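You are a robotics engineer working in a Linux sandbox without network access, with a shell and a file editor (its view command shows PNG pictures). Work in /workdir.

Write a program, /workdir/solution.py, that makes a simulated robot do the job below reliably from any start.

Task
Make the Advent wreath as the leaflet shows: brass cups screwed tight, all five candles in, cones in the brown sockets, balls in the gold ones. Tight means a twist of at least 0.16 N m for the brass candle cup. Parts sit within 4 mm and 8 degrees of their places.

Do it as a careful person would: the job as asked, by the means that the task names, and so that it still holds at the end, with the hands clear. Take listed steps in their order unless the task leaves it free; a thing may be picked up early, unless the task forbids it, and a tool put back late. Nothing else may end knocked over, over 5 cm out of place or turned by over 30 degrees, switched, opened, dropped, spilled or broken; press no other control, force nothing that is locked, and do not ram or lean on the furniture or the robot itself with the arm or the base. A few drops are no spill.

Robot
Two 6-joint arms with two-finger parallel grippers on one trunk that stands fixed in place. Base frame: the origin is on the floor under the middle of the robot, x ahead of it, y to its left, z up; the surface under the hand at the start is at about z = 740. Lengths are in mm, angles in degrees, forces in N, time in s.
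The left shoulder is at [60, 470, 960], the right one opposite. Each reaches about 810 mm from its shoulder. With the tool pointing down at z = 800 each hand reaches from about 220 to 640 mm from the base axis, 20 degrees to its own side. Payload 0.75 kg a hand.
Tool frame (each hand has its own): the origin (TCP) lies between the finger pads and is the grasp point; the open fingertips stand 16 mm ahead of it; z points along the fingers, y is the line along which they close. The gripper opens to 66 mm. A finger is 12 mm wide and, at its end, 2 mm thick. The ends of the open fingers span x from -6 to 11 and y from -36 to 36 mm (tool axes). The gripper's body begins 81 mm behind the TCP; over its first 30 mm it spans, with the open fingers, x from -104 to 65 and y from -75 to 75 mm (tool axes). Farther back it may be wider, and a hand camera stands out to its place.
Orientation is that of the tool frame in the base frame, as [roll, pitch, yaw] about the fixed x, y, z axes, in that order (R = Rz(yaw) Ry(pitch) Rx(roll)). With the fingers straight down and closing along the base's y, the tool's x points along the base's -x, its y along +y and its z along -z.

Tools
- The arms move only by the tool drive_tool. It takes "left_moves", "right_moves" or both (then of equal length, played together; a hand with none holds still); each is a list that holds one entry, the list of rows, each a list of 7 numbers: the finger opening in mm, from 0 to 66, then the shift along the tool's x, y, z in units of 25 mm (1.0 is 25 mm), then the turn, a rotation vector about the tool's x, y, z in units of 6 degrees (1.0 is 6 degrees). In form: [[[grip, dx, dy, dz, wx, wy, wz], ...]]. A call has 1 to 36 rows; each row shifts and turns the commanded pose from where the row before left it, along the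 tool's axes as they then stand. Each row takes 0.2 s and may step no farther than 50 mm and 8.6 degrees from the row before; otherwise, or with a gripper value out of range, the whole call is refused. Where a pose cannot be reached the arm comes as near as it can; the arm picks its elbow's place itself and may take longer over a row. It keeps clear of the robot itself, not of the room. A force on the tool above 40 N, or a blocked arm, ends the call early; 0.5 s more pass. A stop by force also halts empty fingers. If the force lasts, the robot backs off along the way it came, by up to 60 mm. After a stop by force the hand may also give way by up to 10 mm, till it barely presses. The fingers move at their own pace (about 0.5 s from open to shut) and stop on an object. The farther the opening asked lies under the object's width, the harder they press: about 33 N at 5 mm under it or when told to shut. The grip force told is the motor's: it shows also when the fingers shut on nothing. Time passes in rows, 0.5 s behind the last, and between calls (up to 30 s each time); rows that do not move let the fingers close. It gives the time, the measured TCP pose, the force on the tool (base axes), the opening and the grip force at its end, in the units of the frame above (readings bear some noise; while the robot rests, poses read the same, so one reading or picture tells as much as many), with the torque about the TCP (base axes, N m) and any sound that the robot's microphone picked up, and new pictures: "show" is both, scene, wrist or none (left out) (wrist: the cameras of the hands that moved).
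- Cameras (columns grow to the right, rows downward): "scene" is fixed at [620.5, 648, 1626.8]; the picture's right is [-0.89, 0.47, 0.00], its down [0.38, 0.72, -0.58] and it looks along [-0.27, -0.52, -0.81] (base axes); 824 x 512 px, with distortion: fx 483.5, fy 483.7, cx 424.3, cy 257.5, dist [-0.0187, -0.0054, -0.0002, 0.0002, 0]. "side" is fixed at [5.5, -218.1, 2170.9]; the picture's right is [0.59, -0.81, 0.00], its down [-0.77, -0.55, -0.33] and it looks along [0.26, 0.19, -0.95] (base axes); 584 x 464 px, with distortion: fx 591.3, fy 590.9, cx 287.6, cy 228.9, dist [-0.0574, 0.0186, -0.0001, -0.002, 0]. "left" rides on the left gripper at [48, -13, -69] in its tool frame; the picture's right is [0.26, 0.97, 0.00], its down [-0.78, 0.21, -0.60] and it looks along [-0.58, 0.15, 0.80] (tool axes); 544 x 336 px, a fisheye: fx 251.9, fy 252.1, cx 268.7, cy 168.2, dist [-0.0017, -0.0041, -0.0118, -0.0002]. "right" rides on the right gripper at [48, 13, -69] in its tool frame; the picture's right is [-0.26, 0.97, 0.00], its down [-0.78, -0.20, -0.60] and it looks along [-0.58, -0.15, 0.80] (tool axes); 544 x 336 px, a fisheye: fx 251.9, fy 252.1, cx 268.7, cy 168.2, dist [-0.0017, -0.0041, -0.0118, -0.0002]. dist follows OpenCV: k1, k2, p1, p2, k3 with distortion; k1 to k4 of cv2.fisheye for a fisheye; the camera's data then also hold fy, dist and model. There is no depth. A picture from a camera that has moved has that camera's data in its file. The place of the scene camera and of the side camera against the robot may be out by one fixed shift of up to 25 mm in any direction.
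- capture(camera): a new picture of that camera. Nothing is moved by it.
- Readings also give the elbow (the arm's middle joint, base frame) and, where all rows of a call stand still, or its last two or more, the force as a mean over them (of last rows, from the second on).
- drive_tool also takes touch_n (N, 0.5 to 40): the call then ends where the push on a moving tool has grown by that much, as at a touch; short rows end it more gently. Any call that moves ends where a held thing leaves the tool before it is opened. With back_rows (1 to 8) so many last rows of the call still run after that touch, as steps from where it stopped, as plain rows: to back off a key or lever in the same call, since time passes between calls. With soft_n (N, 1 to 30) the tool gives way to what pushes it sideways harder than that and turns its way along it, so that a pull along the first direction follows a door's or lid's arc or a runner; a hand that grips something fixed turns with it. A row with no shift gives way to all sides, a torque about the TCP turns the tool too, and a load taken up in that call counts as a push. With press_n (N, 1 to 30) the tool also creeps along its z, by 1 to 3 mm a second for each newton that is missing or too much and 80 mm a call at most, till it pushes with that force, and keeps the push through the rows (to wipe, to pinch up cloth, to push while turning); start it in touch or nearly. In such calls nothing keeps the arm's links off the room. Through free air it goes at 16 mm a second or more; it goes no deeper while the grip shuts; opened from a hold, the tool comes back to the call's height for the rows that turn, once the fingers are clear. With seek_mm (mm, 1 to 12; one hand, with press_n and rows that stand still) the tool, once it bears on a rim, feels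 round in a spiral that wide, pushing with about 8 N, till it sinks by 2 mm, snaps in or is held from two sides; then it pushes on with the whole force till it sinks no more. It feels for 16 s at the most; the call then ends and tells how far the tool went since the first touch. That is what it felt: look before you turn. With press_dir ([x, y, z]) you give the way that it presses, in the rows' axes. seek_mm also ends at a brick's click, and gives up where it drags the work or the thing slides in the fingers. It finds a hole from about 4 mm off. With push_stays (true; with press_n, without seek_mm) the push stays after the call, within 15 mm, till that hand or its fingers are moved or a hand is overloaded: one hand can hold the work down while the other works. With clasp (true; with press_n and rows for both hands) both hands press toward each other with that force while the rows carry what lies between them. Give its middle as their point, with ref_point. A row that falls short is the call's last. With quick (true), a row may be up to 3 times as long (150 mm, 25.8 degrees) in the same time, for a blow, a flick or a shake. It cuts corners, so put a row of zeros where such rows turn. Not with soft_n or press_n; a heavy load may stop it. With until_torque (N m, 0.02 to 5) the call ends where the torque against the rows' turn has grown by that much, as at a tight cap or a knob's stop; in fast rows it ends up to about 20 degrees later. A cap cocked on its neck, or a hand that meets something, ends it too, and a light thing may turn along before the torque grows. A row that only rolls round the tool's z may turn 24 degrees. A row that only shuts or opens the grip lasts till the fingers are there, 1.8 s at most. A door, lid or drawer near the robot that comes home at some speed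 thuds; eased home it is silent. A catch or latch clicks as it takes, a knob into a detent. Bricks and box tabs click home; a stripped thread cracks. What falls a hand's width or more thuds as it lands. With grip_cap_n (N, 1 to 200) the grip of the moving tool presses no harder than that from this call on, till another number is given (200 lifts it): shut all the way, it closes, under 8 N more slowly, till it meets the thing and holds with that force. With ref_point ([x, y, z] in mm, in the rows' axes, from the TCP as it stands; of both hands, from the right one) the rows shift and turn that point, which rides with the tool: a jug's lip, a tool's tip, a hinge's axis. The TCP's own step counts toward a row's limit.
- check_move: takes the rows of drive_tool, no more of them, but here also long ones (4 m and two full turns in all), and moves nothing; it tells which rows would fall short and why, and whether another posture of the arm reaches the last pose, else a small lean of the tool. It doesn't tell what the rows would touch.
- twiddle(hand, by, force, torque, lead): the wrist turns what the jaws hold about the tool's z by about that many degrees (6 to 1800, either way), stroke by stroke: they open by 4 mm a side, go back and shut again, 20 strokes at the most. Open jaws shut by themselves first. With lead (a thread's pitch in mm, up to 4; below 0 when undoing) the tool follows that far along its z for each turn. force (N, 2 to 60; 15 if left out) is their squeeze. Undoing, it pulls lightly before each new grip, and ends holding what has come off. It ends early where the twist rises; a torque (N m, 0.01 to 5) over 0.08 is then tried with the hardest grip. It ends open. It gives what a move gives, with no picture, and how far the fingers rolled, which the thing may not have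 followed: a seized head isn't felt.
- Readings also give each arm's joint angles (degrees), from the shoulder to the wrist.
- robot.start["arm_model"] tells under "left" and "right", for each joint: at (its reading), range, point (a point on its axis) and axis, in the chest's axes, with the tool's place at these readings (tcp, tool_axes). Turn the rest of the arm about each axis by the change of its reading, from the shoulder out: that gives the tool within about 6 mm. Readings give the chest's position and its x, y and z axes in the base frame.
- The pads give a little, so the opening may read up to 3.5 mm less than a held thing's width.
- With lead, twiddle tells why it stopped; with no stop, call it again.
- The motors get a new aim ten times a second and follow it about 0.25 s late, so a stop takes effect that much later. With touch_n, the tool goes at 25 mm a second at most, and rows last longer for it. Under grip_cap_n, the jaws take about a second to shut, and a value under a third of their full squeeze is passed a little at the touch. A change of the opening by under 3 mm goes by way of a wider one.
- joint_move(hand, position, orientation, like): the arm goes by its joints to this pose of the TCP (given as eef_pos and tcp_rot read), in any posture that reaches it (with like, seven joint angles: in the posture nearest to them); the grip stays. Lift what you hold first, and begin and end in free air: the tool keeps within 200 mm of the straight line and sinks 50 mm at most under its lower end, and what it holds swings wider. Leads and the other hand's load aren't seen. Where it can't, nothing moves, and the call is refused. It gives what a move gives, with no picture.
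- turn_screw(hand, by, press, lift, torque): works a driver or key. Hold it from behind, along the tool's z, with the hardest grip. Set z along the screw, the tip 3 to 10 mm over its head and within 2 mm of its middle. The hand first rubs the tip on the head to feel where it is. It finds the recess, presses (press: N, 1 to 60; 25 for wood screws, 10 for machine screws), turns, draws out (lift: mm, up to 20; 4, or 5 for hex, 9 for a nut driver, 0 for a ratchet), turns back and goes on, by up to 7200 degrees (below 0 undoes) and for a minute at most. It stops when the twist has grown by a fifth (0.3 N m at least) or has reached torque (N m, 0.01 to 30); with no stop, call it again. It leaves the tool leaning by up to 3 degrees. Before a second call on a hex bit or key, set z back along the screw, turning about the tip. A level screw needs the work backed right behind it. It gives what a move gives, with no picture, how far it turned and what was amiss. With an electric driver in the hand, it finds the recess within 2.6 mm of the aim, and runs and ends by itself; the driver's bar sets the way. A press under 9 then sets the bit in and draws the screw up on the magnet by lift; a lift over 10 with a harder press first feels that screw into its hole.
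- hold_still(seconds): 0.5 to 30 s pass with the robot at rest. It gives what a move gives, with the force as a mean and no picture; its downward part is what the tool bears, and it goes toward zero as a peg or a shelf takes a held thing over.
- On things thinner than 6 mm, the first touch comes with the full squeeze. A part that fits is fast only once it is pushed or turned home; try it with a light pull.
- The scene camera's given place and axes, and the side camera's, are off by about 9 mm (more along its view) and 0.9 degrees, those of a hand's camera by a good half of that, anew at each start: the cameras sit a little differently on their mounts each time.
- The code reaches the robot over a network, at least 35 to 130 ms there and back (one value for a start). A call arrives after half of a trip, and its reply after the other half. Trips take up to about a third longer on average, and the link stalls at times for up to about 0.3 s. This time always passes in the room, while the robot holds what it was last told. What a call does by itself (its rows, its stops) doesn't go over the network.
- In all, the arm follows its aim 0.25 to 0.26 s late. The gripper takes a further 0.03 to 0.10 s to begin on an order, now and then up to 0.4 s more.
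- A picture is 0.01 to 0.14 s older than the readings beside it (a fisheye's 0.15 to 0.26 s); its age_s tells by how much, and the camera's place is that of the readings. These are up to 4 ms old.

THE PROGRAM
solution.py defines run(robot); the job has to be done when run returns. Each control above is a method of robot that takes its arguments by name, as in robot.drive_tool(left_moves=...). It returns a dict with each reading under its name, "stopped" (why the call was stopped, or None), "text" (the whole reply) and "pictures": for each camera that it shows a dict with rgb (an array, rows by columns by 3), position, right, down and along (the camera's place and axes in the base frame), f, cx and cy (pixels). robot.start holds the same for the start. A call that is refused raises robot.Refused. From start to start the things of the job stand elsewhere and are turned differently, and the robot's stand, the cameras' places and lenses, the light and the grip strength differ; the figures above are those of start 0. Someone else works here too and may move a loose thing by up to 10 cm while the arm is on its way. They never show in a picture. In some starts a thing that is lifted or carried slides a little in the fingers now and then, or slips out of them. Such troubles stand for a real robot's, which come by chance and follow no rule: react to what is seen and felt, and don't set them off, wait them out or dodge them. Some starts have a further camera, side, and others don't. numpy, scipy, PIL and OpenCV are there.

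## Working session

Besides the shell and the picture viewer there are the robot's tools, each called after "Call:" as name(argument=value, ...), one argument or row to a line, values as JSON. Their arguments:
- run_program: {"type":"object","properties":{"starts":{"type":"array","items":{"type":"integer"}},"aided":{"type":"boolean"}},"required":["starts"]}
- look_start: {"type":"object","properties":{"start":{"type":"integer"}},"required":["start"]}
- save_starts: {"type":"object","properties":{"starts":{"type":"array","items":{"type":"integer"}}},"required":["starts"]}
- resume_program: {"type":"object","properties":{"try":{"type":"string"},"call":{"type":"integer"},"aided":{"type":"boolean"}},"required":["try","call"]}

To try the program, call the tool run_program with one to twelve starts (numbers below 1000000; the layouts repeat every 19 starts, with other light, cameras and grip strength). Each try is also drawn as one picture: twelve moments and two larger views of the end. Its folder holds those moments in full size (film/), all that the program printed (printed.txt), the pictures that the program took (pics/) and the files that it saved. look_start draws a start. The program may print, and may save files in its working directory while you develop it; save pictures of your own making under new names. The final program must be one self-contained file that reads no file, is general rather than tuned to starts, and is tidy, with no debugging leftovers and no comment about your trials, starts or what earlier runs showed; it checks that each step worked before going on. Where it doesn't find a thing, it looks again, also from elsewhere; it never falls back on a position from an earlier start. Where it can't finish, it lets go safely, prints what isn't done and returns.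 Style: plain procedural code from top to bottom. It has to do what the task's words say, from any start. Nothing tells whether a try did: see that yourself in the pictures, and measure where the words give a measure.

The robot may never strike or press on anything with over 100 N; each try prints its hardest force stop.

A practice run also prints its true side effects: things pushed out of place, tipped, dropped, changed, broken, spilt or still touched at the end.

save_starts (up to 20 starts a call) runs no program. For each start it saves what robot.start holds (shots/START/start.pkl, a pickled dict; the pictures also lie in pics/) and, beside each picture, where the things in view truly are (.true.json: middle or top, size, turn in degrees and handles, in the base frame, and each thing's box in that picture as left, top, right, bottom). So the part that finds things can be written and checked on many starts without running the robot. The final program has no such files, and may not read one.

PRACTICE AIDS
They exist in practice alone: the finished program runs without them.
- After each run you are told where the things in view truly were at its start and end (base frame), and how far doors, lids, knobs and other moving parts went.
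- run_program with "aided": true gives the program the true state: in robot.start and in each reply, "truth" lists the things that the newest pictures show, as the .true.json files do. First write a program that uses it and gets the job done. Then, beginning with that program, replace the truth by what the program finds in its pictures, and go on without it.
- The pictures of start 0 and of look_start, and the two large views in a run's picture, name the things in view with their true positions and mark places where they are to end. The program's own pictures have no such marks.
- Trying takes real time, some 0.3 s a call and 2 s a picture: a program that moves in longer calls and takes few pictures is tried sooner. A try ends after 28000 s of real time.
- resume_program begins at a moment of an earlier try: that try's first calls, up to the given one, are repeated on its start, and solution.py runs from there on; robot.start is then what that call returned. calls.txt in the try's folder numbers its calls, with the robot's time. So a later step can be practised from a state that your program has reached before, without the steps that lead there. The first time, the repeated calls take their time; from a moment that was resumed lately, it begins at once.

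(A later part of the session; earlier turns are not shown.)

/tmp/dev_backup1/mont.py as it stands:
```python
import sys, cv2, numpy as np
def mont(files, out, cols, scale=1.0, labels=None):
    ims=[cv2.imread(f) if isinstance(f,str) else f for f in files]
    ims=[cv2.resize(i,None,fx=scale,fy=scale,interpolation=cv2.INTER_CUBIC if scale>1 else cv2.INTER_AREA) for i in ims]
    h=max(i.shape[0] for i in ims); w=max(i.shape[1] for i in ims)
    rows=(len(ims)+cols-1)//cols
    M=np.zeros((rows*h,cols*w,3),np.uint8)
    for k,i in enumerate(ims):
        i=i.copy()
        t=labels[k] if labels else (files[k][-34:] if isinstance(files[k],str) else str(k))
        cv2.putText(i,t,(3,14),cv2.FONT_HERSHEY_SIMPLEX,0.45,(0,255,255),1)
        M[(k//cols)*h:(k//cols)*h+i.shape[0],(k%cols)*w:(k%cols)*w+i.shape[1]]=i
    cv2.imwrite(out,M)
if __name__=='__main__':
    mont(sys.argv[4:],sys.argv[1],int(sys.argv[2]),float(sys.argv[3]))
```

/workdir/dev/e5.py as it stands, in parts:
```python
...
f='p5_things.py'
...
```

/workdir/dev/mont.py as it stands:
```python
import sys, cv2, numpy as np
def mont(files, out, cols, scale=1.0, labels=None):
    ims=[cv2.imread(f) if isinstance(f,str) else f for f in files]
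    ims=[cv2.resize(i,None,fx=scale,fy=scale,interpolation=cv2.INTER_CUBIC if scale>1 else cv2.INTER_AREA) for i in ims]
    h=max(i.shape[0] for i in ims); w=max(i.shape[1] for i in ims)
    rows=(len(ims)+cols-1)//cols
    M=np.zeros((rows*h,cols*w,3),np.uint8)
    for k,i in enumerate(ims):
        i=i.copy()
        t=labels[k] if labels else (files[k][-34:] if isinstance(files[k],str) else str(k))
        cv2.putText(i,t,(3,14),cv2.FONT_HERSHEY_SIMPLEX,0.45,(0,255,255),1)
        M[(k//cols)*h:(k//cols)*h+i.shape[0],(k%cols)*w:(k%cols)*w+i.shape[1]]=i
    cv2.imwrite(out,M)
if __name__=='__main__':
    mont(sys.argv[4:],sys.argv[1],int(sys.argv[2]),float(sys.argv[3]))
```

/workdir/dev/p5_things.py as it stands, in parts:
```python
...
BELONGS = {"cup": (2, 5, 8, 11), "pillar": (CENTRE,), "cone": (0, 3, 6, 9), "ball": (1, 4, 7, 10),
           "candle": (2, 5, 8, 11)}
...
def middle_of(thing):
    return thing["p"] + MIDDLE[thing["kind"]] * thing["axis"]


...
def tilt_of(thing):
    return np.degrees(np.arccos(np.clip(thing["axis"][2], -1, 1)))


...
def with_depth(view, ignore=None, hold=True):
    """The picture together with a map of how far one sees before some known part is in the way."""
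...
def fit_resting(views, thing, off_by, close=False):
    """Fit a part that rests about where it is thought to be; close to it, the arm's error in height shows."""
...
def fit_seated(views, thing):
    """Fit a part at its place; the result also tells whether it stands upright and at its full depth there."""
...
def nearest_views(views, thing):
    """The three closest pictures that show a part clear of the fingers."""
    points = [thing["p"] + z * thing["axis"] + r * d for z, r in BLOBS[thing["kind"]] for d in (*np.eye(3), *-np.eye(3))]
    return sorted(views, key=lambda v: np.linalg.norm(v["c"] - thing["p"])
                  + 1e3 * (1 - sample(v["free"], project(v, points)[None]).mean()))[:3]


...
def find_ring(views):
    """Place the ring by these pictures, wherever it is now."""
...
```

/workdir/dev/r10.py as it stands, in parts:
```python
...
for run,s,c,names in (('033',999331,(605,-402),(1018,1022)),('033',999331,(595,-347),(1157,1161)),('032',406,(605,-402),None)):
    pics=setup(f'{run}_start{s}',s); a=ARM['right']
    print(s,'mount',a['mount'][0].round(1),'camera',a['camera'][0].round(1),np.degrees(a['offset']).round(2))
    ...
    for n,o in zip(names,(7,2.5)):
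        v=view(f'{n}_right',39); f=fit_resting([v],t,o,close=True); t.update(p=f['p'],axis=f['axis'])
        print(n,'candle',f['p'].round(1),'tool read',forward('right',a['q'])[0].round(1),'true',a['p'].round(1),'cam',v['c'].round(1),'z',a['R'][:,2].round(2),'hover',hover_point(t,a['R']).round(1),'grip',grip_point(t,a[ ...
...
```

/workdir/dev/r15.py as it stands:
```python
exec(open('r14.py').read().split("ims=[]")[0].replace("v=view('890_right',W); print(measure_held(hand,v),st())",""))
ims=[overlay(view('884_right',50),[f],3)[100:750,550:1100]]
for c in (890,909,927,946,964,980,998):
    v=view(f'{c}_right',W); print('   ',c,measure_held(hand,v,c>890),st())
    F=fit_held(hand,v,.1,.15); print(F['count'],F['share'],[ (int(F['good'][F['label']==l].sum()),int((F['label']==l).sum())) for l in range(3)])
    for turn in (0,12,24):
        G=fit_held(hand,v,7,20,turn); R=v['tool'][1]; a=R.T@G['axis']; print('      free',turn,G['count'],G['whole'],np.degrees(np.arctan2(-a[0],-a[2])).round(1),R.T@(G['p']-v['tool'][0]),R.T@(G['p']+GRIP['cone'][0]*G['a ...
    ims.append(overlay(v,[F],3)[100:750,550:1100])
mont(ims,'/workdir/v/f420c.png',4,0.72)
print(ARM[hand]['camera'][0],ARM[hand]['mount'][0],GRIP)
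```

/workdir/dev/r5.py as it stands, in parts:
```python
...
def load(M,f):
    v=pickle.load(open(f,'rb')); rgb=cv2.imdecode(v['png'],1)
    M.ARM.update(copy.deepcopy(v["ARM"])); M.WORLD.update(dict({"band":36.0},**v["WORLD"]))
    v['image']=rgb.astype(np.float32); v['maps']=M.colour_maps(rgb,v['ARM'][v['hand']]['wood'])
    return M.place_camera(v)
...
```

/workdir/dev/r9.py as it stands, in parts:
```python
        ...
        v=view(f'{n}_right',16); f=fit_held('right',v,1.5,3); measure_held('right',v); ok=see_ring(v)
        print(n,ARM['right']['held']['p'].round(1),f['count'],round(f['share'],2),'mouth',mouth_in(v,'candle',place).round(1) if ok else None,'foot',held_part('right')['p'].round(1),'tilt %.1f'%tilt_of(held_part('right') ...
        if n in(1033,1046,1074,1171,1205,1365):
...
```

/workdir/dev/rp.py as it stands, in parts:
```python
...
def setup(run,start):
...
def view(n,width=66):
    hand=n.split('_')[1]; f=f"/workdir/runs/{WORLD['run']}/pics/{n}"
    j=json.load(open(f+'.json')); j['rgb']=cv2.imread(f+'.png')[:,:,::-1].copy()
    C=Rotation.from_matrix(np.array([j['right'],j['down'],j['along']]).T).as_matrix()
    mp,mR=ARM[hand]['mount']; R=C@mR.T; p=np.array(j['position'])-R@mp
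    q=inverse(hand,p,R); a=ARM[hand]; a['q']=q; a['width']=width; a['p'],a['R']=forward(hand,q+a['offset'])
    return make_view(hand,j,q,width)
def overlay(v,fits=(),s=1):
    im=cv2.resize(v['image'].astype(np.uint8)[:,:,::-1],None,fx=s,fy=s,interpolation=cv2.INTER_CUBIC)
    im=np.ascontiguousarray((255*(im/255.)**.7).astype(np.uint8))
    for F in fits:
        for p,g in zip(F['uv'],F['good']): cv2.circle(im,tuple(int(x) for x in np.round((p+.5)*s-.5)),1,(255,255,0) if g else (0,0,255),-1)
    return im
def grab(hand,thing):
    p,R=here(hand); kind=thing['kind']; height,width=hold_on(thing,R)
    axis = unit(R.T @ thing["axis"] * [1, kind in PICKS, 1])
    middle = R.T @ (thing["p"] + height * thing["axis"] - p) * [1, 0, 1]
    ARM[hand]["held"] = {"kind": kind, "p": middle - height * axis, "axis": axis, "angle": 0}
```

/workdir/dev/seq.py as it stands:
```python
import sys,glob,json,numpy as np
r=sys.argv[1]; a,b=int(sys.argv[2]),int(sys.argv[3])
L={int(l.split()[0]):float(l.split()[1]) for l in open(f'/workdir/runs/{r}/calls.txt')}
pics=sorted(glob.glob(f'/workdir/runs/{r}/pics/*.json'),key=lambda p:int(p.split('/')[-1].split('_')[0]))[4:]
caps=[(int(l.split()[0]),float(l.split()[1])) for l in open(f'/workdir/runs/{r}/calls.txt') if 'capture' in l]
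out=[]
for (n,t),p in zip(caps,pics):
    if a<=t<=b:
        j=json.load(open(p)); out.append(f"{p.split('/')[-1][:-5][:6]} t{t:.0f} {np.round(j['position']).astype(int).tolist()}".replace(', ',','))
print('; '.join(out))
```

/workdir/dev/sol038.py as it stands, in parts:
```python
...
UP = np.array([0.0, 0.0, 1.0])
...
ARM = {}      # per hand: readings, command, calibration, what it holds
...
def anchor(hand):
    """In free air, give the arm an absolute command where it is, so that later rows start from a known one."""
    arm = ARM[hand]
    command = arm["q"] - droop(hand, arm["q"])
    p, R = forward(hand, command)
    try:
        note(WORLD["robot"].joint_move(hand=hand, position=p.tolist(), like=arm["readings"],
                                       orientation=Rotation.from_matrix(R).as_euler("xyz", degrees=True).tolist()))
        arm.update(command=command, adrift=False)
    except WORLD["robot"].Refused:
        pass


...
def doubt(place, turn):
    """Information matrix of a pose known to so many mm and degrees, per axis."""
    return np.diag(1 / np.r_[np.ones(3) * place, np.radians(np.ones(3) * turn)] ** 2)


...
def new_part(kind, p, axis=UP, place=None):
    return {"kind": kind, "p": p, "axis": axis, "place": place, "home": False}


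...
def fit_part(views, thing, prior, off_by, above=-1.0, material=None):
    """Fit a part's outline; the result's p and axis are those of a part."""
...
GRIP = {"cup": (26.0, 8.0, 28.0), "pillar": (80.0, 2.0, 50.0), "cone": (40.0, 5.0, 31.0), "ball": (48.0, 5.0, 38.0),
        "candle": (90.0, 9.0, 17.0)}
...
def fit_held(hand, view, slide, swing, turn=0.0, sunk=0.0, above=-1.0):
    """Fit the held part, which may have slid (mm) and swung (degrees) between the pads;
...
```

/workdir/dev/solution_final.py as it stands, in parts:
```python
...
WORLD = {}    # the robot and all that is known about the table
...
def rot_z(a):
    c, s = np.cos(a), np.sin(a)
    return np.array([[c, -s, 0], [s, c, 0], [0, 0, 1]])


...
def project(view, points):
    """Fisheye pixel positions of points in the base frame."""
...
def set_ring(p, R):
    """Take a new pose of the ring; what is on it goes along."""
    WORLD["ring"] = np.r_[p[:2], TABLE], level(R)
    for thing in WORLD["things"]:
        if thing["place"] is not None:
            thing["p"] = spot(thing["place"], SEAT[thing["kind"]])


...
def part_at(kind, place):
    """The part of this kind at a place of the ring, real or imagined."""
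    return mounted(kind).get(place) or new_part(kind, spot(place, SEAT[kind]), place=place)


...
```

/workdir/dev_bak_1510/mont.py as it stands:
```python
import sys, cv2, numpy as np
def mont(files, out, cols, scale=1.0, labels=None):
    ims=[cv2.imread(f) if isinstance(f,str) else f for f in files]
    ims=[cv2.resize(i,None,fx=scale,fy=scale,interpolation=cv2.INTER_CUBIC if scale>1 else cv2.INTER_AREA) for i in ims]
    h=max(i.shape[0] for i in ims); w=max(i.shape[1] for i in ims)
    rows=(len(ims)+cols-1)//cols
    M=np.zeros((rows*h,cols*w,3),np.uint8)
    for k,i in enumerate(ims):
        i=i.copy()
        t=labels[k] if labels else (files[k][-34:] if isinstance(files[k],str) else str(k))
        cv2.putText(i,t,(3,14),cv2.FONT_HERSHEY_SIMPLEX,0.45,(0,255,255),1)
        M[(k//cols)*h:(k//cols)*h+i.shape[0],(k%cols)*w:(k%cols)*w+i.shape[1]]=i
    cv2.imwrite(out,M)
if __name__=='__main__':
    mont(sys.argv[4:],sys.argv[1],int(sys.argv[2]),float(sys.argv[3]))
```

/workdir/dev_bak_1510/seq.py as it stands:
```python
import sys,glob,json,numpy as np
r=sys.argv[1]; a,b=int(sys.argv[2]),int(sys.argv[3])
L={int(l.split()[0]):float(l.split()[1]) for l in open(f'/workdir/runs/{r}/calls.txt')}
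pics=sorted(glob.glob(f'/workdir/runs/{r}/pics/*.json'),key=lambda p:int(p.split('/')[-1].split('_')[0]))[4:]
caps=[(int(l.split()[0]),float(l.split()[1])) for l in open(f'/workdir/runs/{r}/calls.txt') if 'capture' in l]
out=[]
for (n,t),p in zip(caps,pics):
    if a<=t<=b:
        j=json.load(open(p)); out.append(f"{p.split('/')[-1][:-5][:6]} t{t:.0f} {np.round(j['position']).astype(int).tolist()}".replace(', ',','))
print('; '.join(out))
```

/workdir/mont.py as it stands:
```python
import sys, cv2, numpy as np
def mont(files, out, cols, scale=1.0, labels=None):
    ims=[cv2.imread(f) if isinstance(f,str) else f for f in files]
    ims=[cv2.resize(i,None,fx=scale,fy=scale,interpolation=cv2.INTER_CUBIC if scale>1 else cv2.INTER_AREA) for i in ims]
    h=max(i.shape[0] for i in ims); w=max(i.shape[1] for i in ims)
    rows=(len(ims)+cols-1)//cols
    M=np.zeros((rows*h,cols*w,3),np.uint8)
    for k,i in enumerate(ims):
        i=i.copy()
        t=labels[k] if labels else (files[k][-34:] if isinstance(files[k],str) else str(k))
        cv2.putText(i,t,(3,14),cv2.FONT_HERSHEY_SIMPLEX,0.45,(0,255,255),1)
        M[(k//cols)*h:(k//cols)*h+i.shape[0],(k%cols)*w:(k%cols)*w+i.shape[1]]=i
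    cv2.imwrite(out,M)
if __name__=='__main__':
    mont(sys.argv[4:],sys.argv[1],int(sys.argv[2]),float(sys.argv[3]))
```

```bash
cd /workdir/dev; cat > r17.py <<'E'
import glob,re
from mont import mont
fs=[];lab=[]
for l in open('lgA.txt'):
    if 'measured 0' in l:
        s,n=l.split()[:2]; d=[x for r in('032','033','038') for x in glob.glob(f'/workdir/runs/{r}_start{s}')][0]
        pics=sorted(glob.glob(d+'/pics/*.png'),key=lambda p:int(p.split('/')[-1].split('_')[0]))
        i=[k for k,p in enumerate(pics) if p.split('/')[-1].startswith(n)][0]
        fs.append(pics[i+1]); lab.append(s+' '+pics[i+1].split('/')[-1])
mont(fs,'/workdir/v/m1.png',4,0.7,lab)
E
python3 r17.py; python3 r15.py | grep held; python3 r14.py | tail -2
```

```text
held p [19.48 -1.02 44.71] swing 29.8 lean 1.5
    890 False held p [19.48 -1.02 44.71] swing 29.8 lean 1.5
    909 True held p [24.66 -0.66 38.25] swing 38.4 lean 0.5
    927 True held p [25.75 -0.59 37.38] swing 39.9 lean 0.2
    946 True held p [27.13 -0.74 36.16] swing 42.3 lean 0.5
    964 True held p [28.4  -0.69 34.93] swing 44.5 lean 0.5
    980 True held p [29.78 -0.63 33.59] swing 46.8 lean 0.5
    998 True held p [31.04 -0.54 32.03] swing 49.0 lean 0.5
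ring 164 0.6431372549019608 True
off [3.31 0.6  0.15] 0.8051948051948052 [0.28 0.43 0.86] foot [557.06 -55.06 758.32] [558.83 -48.96 777.72]
```

View /workdir/v/m1.png

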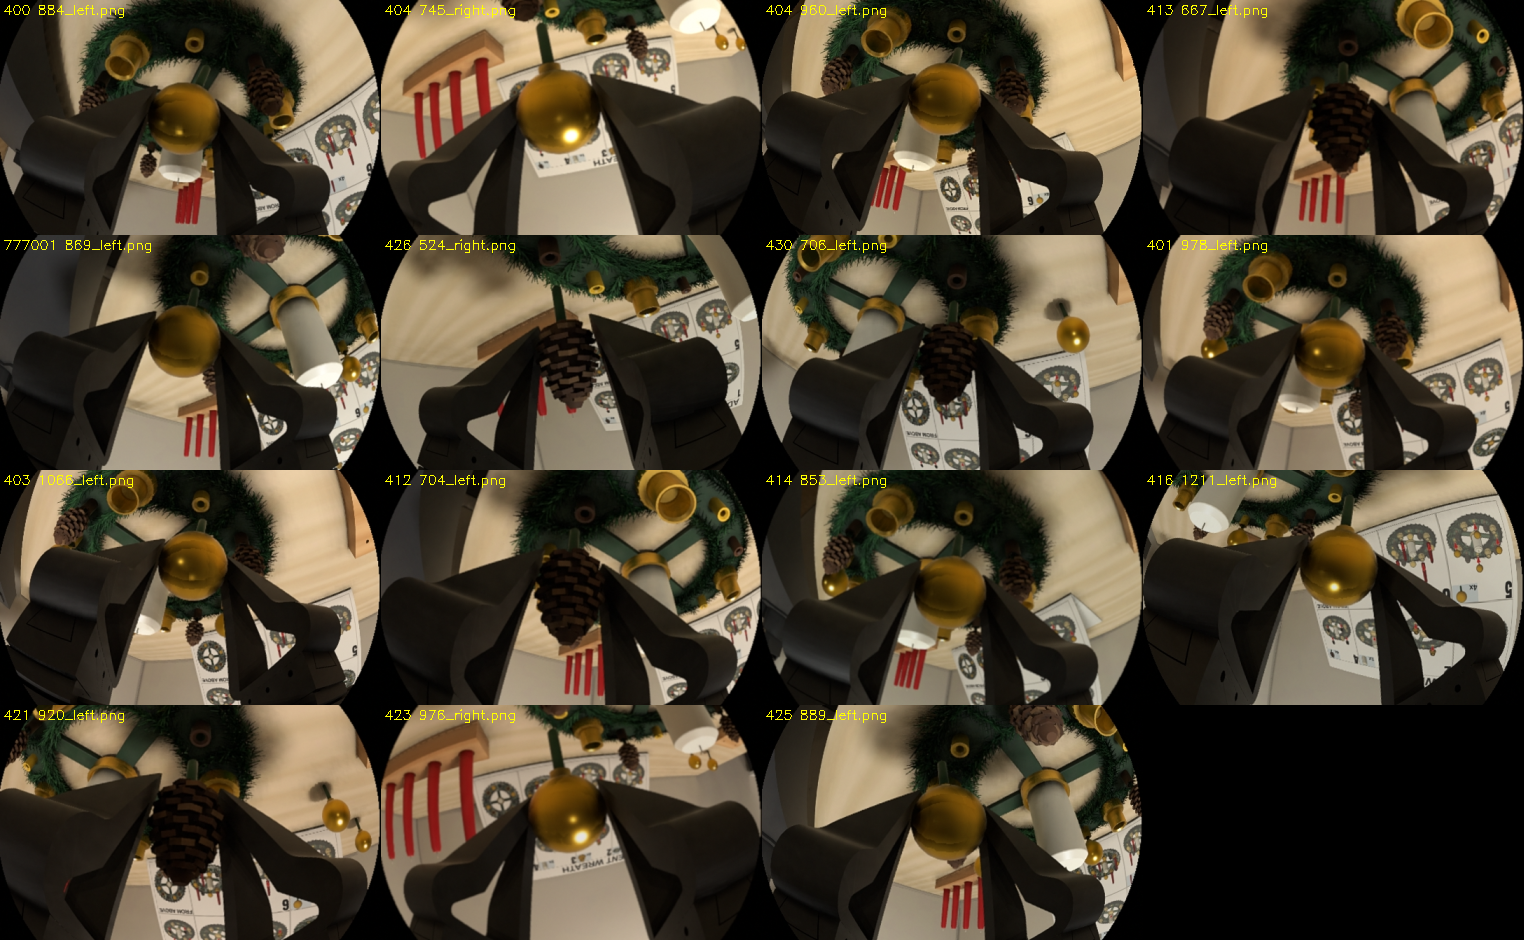

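```bash
cd /workdir/dev; cat > r18.py <<'E'
from rp import *
import sol038 as O
np.set_printoptions(precision=1,suppress=True,linewidth=200)
NEW=S.part_edges; OLD=O.part_edges
ims=[];lab=[]
for run,s,n in (('032',404,742),('038',423,973)):
    pics=setup(f'{run}_start{s}',s); i=pics.index(f'{n}_right'); hand='right'; kind='ball'; ARM[hand]['held']=None
    print([(p,np.round(json.load(open(f'/workdir/runs/{run}_start{s}/pics/{p}.json'))['position']).tolist()) for p in pics[i-2:i+6]])
    v=view(pics[i-1],52); p,R=v['tool']
    t=new_part(kind,p+(3+GRIP[kind][1])*R[:,2]-GRIP[kind][0]*UP); f=fit_part([v],t,doubt([4,4,3],0.7),4,24.0)
    grab(hand,dict(t,p=f['p'],axis=f['axis'])); h=ARM[hand]['held']; print(h)
    ims.append(overlay(v,[f])); lab.append(pics[i-1])
    for k in (0,1,2):
        v=view(pics[i+k],34)
        for E in (OLD,NEW):
            S.part_edges=E; o=fit_held(hand,v,1.5,3.0); print(pics[i+k],o['whole'],[(int(o['good'][o['label']==l].sum()),int((o['label']==l).sum())) for l in range(3)])
        ims.append(overlay(v,[o])); lab.append(pics[i+k])
mont(ims,'/workdir/v/m1.png',4,0.73,lab)
E
python3 r18.py
```

```text
misfit 0.39788644855434613
[('733_right', [349.0, 108.0, 893.0]), ('737_right', [345.0, 127.0, 845.0]), ('742_right', [344.0, 127.0, 883.0]), ('745_right', [314.0, -206.0, 906.0]), ('749_right', [385.0, -206.0, 843.0]), ('758_right', [386.0, -212.0, 818.0]), ('764_right', [386.0, -409.0, 839.0]), ('768_right', [315.0, -208.0, 909.0])]
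{'kind': 'ball', 'p': array([-17.6,  -0.3,  52.5]), 'axis': array([ 0.3,  0. , -0.9]), 'angle': 0}
742_right False [(28, 82), (0, 0), (0, 0)]
742_right False [(28, 82), (0, 0), (0, 0)]
745_right False [(25, 81), (0, 0), (0, 0)]
745_right False [(25, 81), (0, 0), (0, 0)]
749_right False [(29, 82), (0, 0), (0, 0)]
749_right False [(29, 82), (0, 0), (0, 0)]
misfit 0.39490390926054164
[('963_right', [346.0, 110.0, 895.0]), ('967_right', [344.0, 126.0, 845.0]), ('973_right', [345.0, 127.0, 883.0]), ('976_right', [321.0, -245.0, 906.0]), ('980_right', [383.0, -227.0, 844.0]), ('992_right', [358.0, -386.0, 838.0]), ('996_right', [317.0, -248.0, 906.0]), ('1000_right', [360.0, -386.0, 836.0])]
{'kind': 'ball', 'p': array([-16.3,   0.2,  53. ]), 'axis': array([ 0.3, -0. , -0.9]), 'angle': 0}
973_right False [(49, 79), (0, 0), (0, 0)]
973_right False [(49, 79), (0, 0), (0, 0)]
976_right False [(55, 76), (0, 0), (0, 0)]
976_right False [(55, 76), (0, 0), (0, 0)]
980_right False [(58, 77), (0, 0), (0, 0)]
980_right False [(58, 77), (0, 0), (0, 0)]
```

View /workdir/v/m1.png

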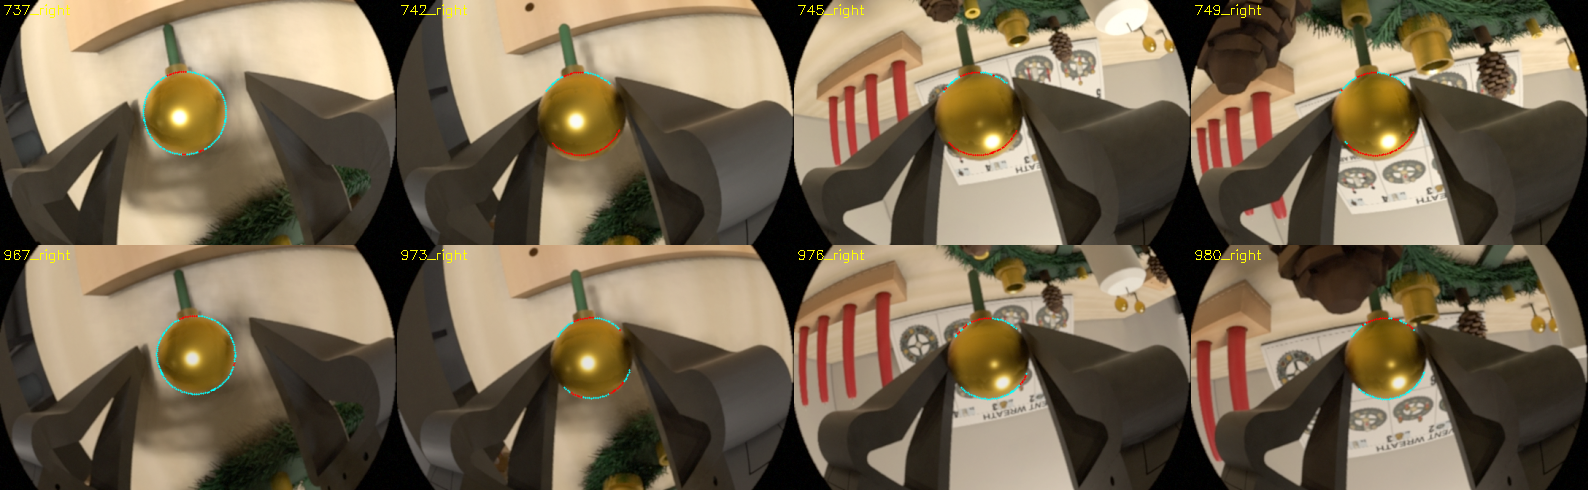

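```bash
cd /workdir/dev; sed -n 966,1225p ../solution.py; grep -n "^ANGLES\|^SHIFT_ANGLES\|ANGLES =" ../solution.py; python3 seq.py 038_start421 1480 2100
```

```text
def box_distance(name, points):
    """How far points are from a wooden holder: sideways, and above it."""
    p, R = WORLD["boxes"][name]
    local = (points - p) @ R
    return (np.abs(local[:, :2]) - np.array(BOXES[name][:2]) / 2).max(1), local[:, 2] - BOXES[name][2]


def ground_under(points):
    """The height above the table of what a part would rest on at these points."""
    height = 20.0 * (np.abs(np.linalg.norm((points - WORLD["ring"][0])[:, :2], axis=1) - RING_RADIUS) < 32)
    for name in WORLD["boxes"]:
        height[box_distance(name, points)[0] < 0] = BOXES[name][2]
    return height


def in_block(thing):
    """Whether this is a pick that stands in one of the block's holes."""
    return (thing["kind"] in PICKS and standing(thing) and "block" in WORLD["boxes"]
            and box_distance("block", thing["p"][None])[0][0] < 0)


def nearest_views(views, thing):
    """The three closest pictures that show a part clear of the fingers."""
    points = [thing["p"] + z * thing["axis"] + r * d for z, r in BLOBS[thing["kind"]] for d in (*np.eye(3), *-np.eye(3))]
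    return sorted(views, key=lambda v: np.linalg.norm(v["c"] - thing["p"])
                  + 1e3 * (1 - sample(v["free"], project(v, points)[None]).mean()))[:3]


def fit_lying(views, thing, off_by, tilts):
    """Fit a pick that has fallen over: at the best of these tilts, with its stem where the pictures show one."""
    kind, fits = thing["kind"], [fit_resting(views, thing, off_by)]
    middle = fits[0]["p"] + MIDDLE[kind] * fits[0]["axis"]
    for tilt in tilts:
        axes = np.array([tilted(heading, tilt) for heading in range(0, 360, 4)])
        stems = middle + axes[:, None] * (np.arange(4.0, 21, 4) - MIDDLE[kind])[:, None]
        side = 8 * unit(np.cross(axes, UP))[:, None]
        beside = np.maximum(colour_at(views, "stem", stems + side), colour_at(views, "stem", stems - side))
        axis = axes[np.argmax(colour_at(views, "stem", stems) - beside)]
        fits.append(fit_resting(views, new_part(kind, middle - MIDDLE[kind] * axis, axis), off_by))
    return max(fits, key=lambda f: f["share"] + 0.1 * any(abs(tilt_of(f) - tilt) < 8 for tilt in TILTS[kind]))


def candidates(views, kind, tilt, most):
    """The likeliest poses of a kind of part that rests at this tilt, each checked by its outline."""
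    X, Y = np.meshgrid(np.arange(PLATFORM_EDGE + 10, 800, 5.0), np.arange(-740.0, 700, 5.0))
    middles = np.stack([X.ravel(), Y.ravel(), np.full(X.size, TABLE)], -1)
    ground = ground_under(middles)
    if tilt == 0 and kind in ("candle", *PICKS):
        ground[ground == BOXES["block" if kind in PICKS else "rack"][2]] = HOLE_FLOOR
    model = resting(kind, np.zeros(3), 0, tilt)
    middles[:, 2] += ground + (model["p"] + MIDDLE[kind] * model["axis"])[2]
    middles = middles[leaflet_distance(middles) > 5]
    strength = np.concatenate([colour_at(views, COLOUR[kind], m[:, None]) for m in np.array_split(middles, 3)])
    middles = middles[np.argsort(-strength)[:max(1, min(4000, np.sum(strength > 0.3)))]]
    axes = [tilted(heading, tilt) for heading in range(0, 360, 20 if tilt % 180 else 360)]
    score = np.array([votes(views, kind, middles - MIDDLE[kind] * axis, axis) for axis in axes])
    found = []
    while len(found) < most and score.max() > 0.12:
        i, j = np.unravel_index(np.argmax(score), score.shape)
        score[:, np.linalg.norm(middles - middles[j], axis=1) < 34] = 0
        guesses = [new_part(kind, middles[j] - MIDDLE[kind] * axes[i], axes[i])]
        near = nearest_views(views, guesses[0])
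        if tilt % 180 and kind not in PICKS:
            guesses.append(new_part(kind, guesses[0]["p"] + SHAPE[kind][-1][1] * axes[i], axes[(i + 9) % 18]))
        outline = max((fit_lying(near, guess, 7, [tilt]) if tilt and kind in PICKS else fit_resting(near, guess, 7)
                       for guess in guesses), key=lambda f: f["share"])
        found.append(dict(new_part(kind, outline["p"], outline["axis"] if tilt else UP),
                          share=outline["share"] * (0.85 if tilt else 1)))
    return [t for t in found if leaflet_distance(middle_of(t)) > BLOBS[kind][0][1] / 2]


def likelihood(views, thing):
    """How well the pictures bear a part out; less for a loose one that a closer look has refuted before."""
    refuted = sum(t["kind"] == thing["kind"] and thing["place"] is None and t["axis"] @ thing["axis"] > 0.9
                  and np.linalg.norm(t["p"] - thing["p"]) < 15 for t in WORLD["refuted"])
    return 0.6 ** refuted * ramp(thing["share"], 0.15, 0.8) * votes(views, thing["kind"], thing["p"][None], thing["axis"])[0]


def wipe(views, material, points):
    """Take a convex thing that is accounted for out of the pictures' colour maps."""
    for view in views:
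        if ((points - view["c"]) @ view["R"][:, 2]).min() > 0:
            paint(view, view["maps"][material], points, 0, grow=1)


def explain(views, thing):
    """Add a part to the known ones."""
    WORLD["things"].append(thing)
    for points in pieces(thing):
        wipe(views, COLOUR[thing["kind"]], points)


def wipe_fittings(views):
    """Wipe out the ring's own brass and the leaflet's white card."""
    rim = radial(np.arange(10) * np.pi / 5)
    for place, radius, top in [(CENTRE, *DISH[2])] + [(k, *SOCKET[2]) for k in BELONGS["ball"]]:
        wipe(views, "gold", np.vstack([spot(place, z) + radius * rim for z in (top - 15, top)]))
    p, R = WORLD["leaflet"]
    tile = np.array([(z * np.tan(LEAFLET_LEAN), y, z) for z in (-5, 55) for y in (-60, 60)])
    for y in (-160, -55, 55, 160):
        for z in range(0, 250, 55):
            wipe(views, "wax", p + (tile + (z * np.tan(LEAFLET_LEAN), y, z)) @ R.T)


def list_seated(views):
    """Check every place of the ring for its part. One that has tipped there is a loose part,
    and a candle that leans in its cup is to be set in anew."""
    WORLD["things"] = [t for t in WORLD["things"] if t["place"] is not None]
    seated = []
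    for kind, places in BELONGS.items():
        for place in places:
            known = mounted(kind).get(place)
            thing = known or new_part(kind, spot(place, SEAT[kind]), place=place)
            near = [with_depth(view, thing) for view in nearest_views(views, thing)]
            outline = fit_seated(near, thing)
            thing["share"] = outline["share"]
            surely = thing["home"] and (kind == "cup" or (outline["share"] > 0.7 and outline["count"] > 40))
            if surely or likelihood(views, thing) > (0.08 if known else 0.3):
                thing["home"] &= kind == "cup" or outline["sits"]
                if kind == "candle" and tilt_of(outline) > 2.8 and WORLD["leaned"].count(place) < 2:
                    WORLD["leaned"].append(place)
                    thing["home"] = False
                leaning = None if thing["home"] else fit_leaning(near, thing, outline)
                seated.append(new_part(kind, leaning["p"], leaning["axis"]) if leaning and tilt_of(leaning) > 10 else thing)
    WORLD["things"] = []
    for thing in seated:
        explain(views, thing)


def list_loose(views, tilts, least):
    """Add the parts that are still missing, likeliest first, as far as they are this likely."""
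    views = [with_depth(view) for view in views]
    missing = {kind: len(places) - sum(t["kind"] == kind for t in WORLD["things"]) for kind, places in BELONGS.items()}
    found = [c for kind, n in missing.items() if n > 0 for tilt in TILTS[kind][:tilts]
             for c in candidates(views, kind, tilt, n + 4)
             if tilts > 1 or kind != "cup" or c["share"] > 0.66]        # a fallen ball looks rather like a cup
    while found:
        scores = [likelihood(views, c) for c in found]
        thing = found.pop(int(np.argmax(scores)))
        if max(scores) < least:
            break
        if thing["share"] < 0.55:
            leaning = fit_leaning(nearest_views(views, thing), thing, thing)
            thing.update({key: leaning[key] for key in ("p", "axis")} if leaning else {})
        explain(views, thing)
        missing[thing["kind"]] -= 1
        found = [c for c in found if missing[c["kind"]]]


def match_box(timber, name):
    """Where a holder best fits a map of its wood with 5 mm cells: score, yaw and cell."""
    around = np.stack(np.meshgrid(np.arange(-32, 33) * 5.0, np.arange(-32, 33) * 5.0, indexing="ij"), -1)
    matches = []
    for yaw in np.radians(np.arange(0, 180, 3)):
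        gap = (np.abs(around @ rot_z(yaw)[:2, :2]) - np.array(BOXES[name][:2]) / 2).max(-1)
        inside, border = gap < 0, (gap > 0) & (gap < 20)
        score = cv2.filter2D(timber, -1, np.float32(inside / inside.sum() - border / border.sum()),
                             borderType=cv2.BORDER_CONSTANT)
        matches.append((score.max(), yaw, int(score.argmax())))
    return max(matches)


def find_boxes(views):
    """Place the pick block and the candle rack by their redder wood. Either can pass for the other,
    so they are matched in both orders."""
    xs, ys = np.arange(100.0, 800, 5), np.arange(-740.0, 700, 5)
    layers = [top_view(view, "timber", xs, ys, TABLE + 28) for view in views]
    table = np.stack(np.meshgrid(xs, ys, [TABLE], indexing="ij"), -1).reshape(-1, 3)
    known, ways = WORLD["boxes"], []
    for names in (("block", "rack"), ("rack", "block")):
        timber = sum(colour for colour, _ in layers) / (sum(seen for _, seen in layers) + 0.1)
        total, WORLD["boxes"] = 0.0, dict(known)
        for name in names:
            score, yaw, cell = match_box(timber, name)
            if score > 0.15:
                total += score
                WORLD["boxes"][name] = table[cell], rot_z(yaw)
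                timber[box_distance(name, table)[0].reshape(timber.shape) < 15] = 0
        ways.append((total, WORLD["boxes"]))
    WORLD["boxes"] = max(ways, key=lambda way: way[0])[1]


def leaflet_distance(points):
    """How far points are from the leaflet, a tent card whose frame lies amid its front foot."""
    p, R = WORLD["leaflet"]
    x, y, z = np.moveaxis((points - p) @ R, -1, 0)
    depth = LEAFLET_HEIGHT * np.tan(LEAFLET_LEAN)
    face = (np.abs(x - depth) - depth) * np.cos(LEAFLET_LEAN) + z * np.sin(LEAFLET_LEAN)
    gaps = np.array([np.maximum(face, z - LEAFLET_HEIGHT), np.abs(y) - LEAFLET_WIDTH / 2])
    return np.where(gaps.min(0) > 0, np.hypot(*gaps), gaps.max(0))


def find_leaflet(views):
    """Place the leaflet where white card meets the table along its foot and both its sides."""
    slope, half = np.array([np.sin(LEAFLET_LEAN), 0, np.cos(LEAFLET_LEAN)]), LEAFLET_WIDTH / 2
    across = np.array([0.0, 1.0, 0.0])
    rim = [(y * across, -slope) for y in np.linspace(-190, 190, 12)]
    rim += [(s * half * across + h * slope, s * across) for s in (1, -1) for h in (10, 25, 40, 55, 70)]
    P, out = (np.array(x) for x in zip(*rim))
    X, Y = np.meshgrid(np.arange(480.0, 760, 6), np.arange(-300.0, 240, 10))
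    feet = np.stack([X.ravel(), Y.ravel(), np.full(X.size, TABLE)], -1)
    best = []
    for yaw in np.radians(np.arange(-21, 22, 3)):
        score = np.zeros(len(feet))
        for view in views:
            uv = [project(view, feet[:, None] + (P + d * out) @ rot_z(yaw).T) for d in (-6, 8)]
            white = [sample(view["maps"]["card"], u) for u in uv]
            score += ((white[0] - white[1]) * sample(view["free"], uv[0]) * sample(view["free"], uv[1])).sum(1)
        best.append((score.max(), yaw, int(score.argmax())))
    score, yaw, i = max(best)
    WORLD["leaflet"] = feet[i], rot_z(yaw)


def find_ring(views):
    """Place the ring by these pictures, wherever it is now."""
    views = [with_depth(view) for view in views]
    found = fit(views, ring_edges, *WORLD["ring"], doubt([10, 10, 2], [1, 1, 4]), (12, 8, 5, 3, 3))
    if found["share"] < 0.55:
        found = max(filter(None, map(search_ring, views)), key=lambda f: f["count"], default=None)
    if found is None:
        raise Trouble("the ring was not found")
    if 0 < len(mounted("cup")) < 4:
        turned = [fit(views, ring_edges, found["p"], rot_z(k * np.pi / 2) @ found["R"], doubt(2, 1), (3,)) for k in range(4)]
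        found = max(turned, key=lambda f: f["share"] + 0.08 * (f is turned[0]))
    set_ring(found["p"], found["R"])


def survey():
    """Look over the whole table with both hands, from somewhat different places each time."""
    dx, dy, turn = ((0, 0, 0), (-20, 20, 15), (10, -20, -15))[WORLD["surveys"] % 3]
    WORLD["surveys"] += 1
    views, of_ring = [], []
    for hand in sorted(SIDE, key=parked):
        s = SIDE[hand]
        park(OTHER[hand])
        for x, y, yaw, pitch in ((280, 50, -75, 0), (250, 130, -60, 2), (270, 170, -20, -10), (390, 330, -75, 5),
                                 (440, 450, 30, -20), (310, 400, -30, 0), (250, 440, 0, -10)):
            travel(hand, np.array([x + dx, s * (y + dy), 1000.0]), pointing(s * (yaw + turn), pitch), OPEN)
            views.append(look(hand))
        of_ring += views[-7:-4]
        park(hand)
    find_ring(of_ring)
    find_leaflet(views)
    find_boxes(views)
    list_seated(views)
    wipe_fittings(views)
    list_loose(views, 1, 0.55)
    list_loose(views, 3, 0.07)


# ---------------------------------------------------------------- keeping clear

WALL_FROM_RING = 620.0
CRUISE = TABLE + 150
# Sections of a finger: tool z, least and greatest tool x, inner and outer face beyond the pad.
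FINGER_SECTIONS = [(16, -2, 9, 0, 2), (5, -6, 12, 0.5, 7), (-8, -11, 15, 1, 13), (-22, -17, 19, 2, 19),
                   (-36, -22, 24, 3, 25), (-50, -28, 28, 4, 28), (-65, -26, 22, 4, 26)]
FINGER_BALLS = np.array([(x, y, z, 1) for z, x0, x1, *faces in FINGER_SECTIONS for y in faces
                         for x in np.linspace(x0, x1, int((x1 - x0) / 14) + 2)], float)
BODY_BALLS = np.array([(x, y, -85, 13) for x in (-16, 10) for y in np.linspace(-65, 65, 9)]
1347:ANGLES = {"cup": (0, 12, 24), "pillar": (0, 10, 20), "cone": (20, 30, 40), "ball": (20, 30, 40), "candle": (10, 0, 20, 25)}
1348:LYING_ANGLES = (40, 50, 60, 30)
1352:SHIFT_ANGLES = (0, 20, 40, 46, 60, 75, 86, 96, 110, 140, -20, -60, -75, -86, -96, -110, -140, ENDWISE)
1197_r t1493 [483,-153,1019]; 1200_r t1498 [466,-333,992]; 1204_r t1502 [483,-340,909]; 1209_r t1510 [288,-47,983]; 1213_r t1513 [289,-55,964]; 1226_r t1525 [283,-63,1030]; 1229_r t1530 [455,-434,991]; 1233_r t1534 [465,-431,910]; 1238_r t1542 [321,-204,983]; 1242_r t1545 [324,-205,964]; 1258_r t1558 [320,-211,1030]; 1261_r t1562 [255,-92,1070]; 1264_r t1564 [214,-167,1068]; 1267_r t1568 [234,-170,1077]; 1270_r t1572 [362,-379,1065]; 1273_r t1577 [428,-430,1081]; 1276_r t1581 [260,-411,1071]; 1279_r t1584 [214,-424,1078]; 1283_l t1589 [254,96,1079]; 1286_l t1592 [215,169,1065]; 1289_l t1596 [234,172,1074]; 1292_l t1600 [360,381,1065]; 1295_l t1605 [426,430,1079]; 1298_l t1609 [260,415,1070]; 1301_l t1612 [212,430,1076]; 1305_r t1624 [406,-315,871]; 1309_r t1627 [416,-269,830]; 1314_r t1632 [414,-267,874]; 1317_r t1636 [433,-278,870]; 1321_r t1639 [432,-275,853]; 1331_r t1647 [431,-273,830]; 1336_r t1652 [434,-314,875]; 1339_r t1659 [224,-104,1069]; 1342_r t1661 [186,-175,1068]; 1345_r t1665 [215,-179,1077]; 1348_r t1670 [331,-390,1064]; 1351_r t1675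 [414,-447,1082]; 1354_r t1679 [238,-419,1071]; 1357_r t1682 [199,-436,1078]; 1361_l t1689 [225,107,1068]; 1364_l t1692 [186,179,1068]; 1367_l t1695 [215,183,1074]; 1370_l t1700 [329,393,1064]; 1373_l t1705 [412,448,1078]; 1376_l t1710 [237,422,1069]; 1379_l t1713 [196,440,1076]; 1383_r t1726 [404,-314,870]; 1388_r t1730 [416,-270,828]; 1392_r t1734 [416,-269,873]; 1395_r t1736 [432,-276,869]; 1399_r t1740 [431,-274,851]; 1407_r t1746 [430,-272,828]; 1412_r t1751 [432,-311,875]; 1415_r t1757 [276,-76,1071]; 1418_r t1760 [235,-155,1067]; 1421_r t1763 [245,-158,1077]; 1424_r t1768 [386,-364,1064]; 1427_r t1772 [434,-413,1082]; 1430_r t1776 [276,-403,1070]; 1433_r t1779 [222,-414,1077]; 1437_l t1785 [277,80,1074]; 1440_l t1788 [235,157,1067]; 1443_l t1791 [244,161,1075]; 1446_l t1796 [383,365,1065]; 1449_l t1800 [430,412,1079]; 1452_l t1804 [275,406,1069]; 1455_l t1807 [221,419,1076]; 1460_r t1822 [404,-314,870]; 1464_r t1825 [414,-268,829]; 1468_r t1829 [414,-268,873]; 1471_r t1832 [410,-276,865]; 1475_r t1835 [411,-272,848]; 1484_r t1843 [410,-269,826]; 1489_r t1848 [402,-310,872]; 1492_r t1853 [253,-92,1068]; 1495_r t1856 [214,-166,1068]; 1498_r t1859 [234,-169,1077]; 1501_r t1864 [364,-378,1064]; 1504_r t1869 [429,-429,1082]; 1507_r t1873 [260,-411,1070]; 1510_r t1876 [213,-425,1079]; 1514_l t1881 [254,95,1078]; 1517_l t1884 [215,169,1063]; 1520_l t1887 [232,172,1074]; 1523_l t1892 [361,381,1066]; 1526_l t1897 [425,428,1078]; 1529_l t1901 [260,415,1070]; 1532_l t1904 [211,428,1077]; 1536_r t1916 [406,-314,871]; 1541_r t1920 [415,-272,828]; 1546_r t1925 [415,-270,873]; 1549_r t1927 [432,-278,868]; 1553_r t1930 [430,-276,849]; 1562_r t1938 [429,-274,826]; 1567_r t1942 [430,-315,871]; 1570_r t1949 [224,-105,1068]; 1573_r t1952 [186,-176,1068]; 1576_r t1956 [215,-178,1076];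 1579_r t1960 [331,-389,1065]; 1582_r t1965 [415,-447,1082]; 1585_r t1970 [239,-419,1071]; 1588_r t1973 [199,-437,1078]; 1592_l t1980 [224,107,1070]; 1595_l t1982 [186,180,1066]; 1598_l t1986 [215,182,1074]; 1601_l t1991 [329,392,1064]; 1604_l t1996 [411,448,1077]; 1607_l t2000 [238,422,1068]; 1610_l t2003 [195,439,1076]
```

```bash
cd /workdir/dev; cat > r19.py <<'E'
from rp import *
np.set_printoptions(precision=1,suppress=True,linewidth=200)
pics=setup('038_start421',421)
set_ring(WORLD['ring'][0]+[7,2,0],rot_z(np.radians(16))@WORLD['ring'][1])
ims=[];lab=[]
for first in ('1261_right','1339_right','1415_right','1492_right','1570_right'):
    WORLD['things']=[dict(part_at(k,p),home=True) for k in BELONGS for p in BELONGS[k]]
    i=pics.index(first); V=[view(n) for n in pics[i:i+14]]
    find_ring(V[:3]+V[7:10])
    for t in WORLD['things']:
        near=[with_depth(v,t) for v in nearest_views(V,t)]; o=fit_seated(near,t)
        if t['kind']!='cup' and (not o['sits'] or (t['kind']=='cone' and t['place']==9)):
            f=fit_resting(near,t,3)
            print(first,t['kind'],t['place'],o['sits'],'off',o['off'],'tilt %.1f'%tilt_of(o),o['count'],'%.2f'%o['share'],'| first',f['count'],f['p']+42*(f['axis']-UP)-t['p'],'%.1f'%tilt_of(f))
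            for v in near:
                g=fit_part([v],dict(t,p=o['p'],axis=o['axis']),doubt(.01,.01),1,18)
                c=(project(v,middle_of(t))*5).astype(int); im=cv2.copyMakeBorder(overlay(v,[g],5),150,150,150,150,0)
                ims.append(im[c[1]:c[1]+300,c[0]:c[0]+300]); lab.append(first)
mont(ims,'/workdir/v/m1.png',6,.85,lab)
E
python3 r19.py
```

```text
misfit 0.42403206423359496
1261_right cone 9 False off [0.9 2.8 4.3] tilt 0.8 71 0.78 | first 61 [1.8 2.2 0.7] 0.6
1339_right cone 9 False off [ 0.8 -2.5  5.1] tilt 0.4 60 0.72 | first 45 [ 2.2 -1.8  1. ] 0.7
1415_right cone 9 True off [-0.6  1.4  0.7] tilt 0.8 44 0.59 | first 44 [-0.6  1.4  0.7] 0.8
1492_right cone 9 False off [ 1.5 -2.5  5.7] tilt 0.3 57 0.63 | first 48 [ 1.8 -1.4  1. ] 0.7
1570_right cone 9 True off [-1.  -2.8  3.6] tilt 1.1 57 0.70 | first 42 [-0.3 -2.3  1.2] 0.6
```

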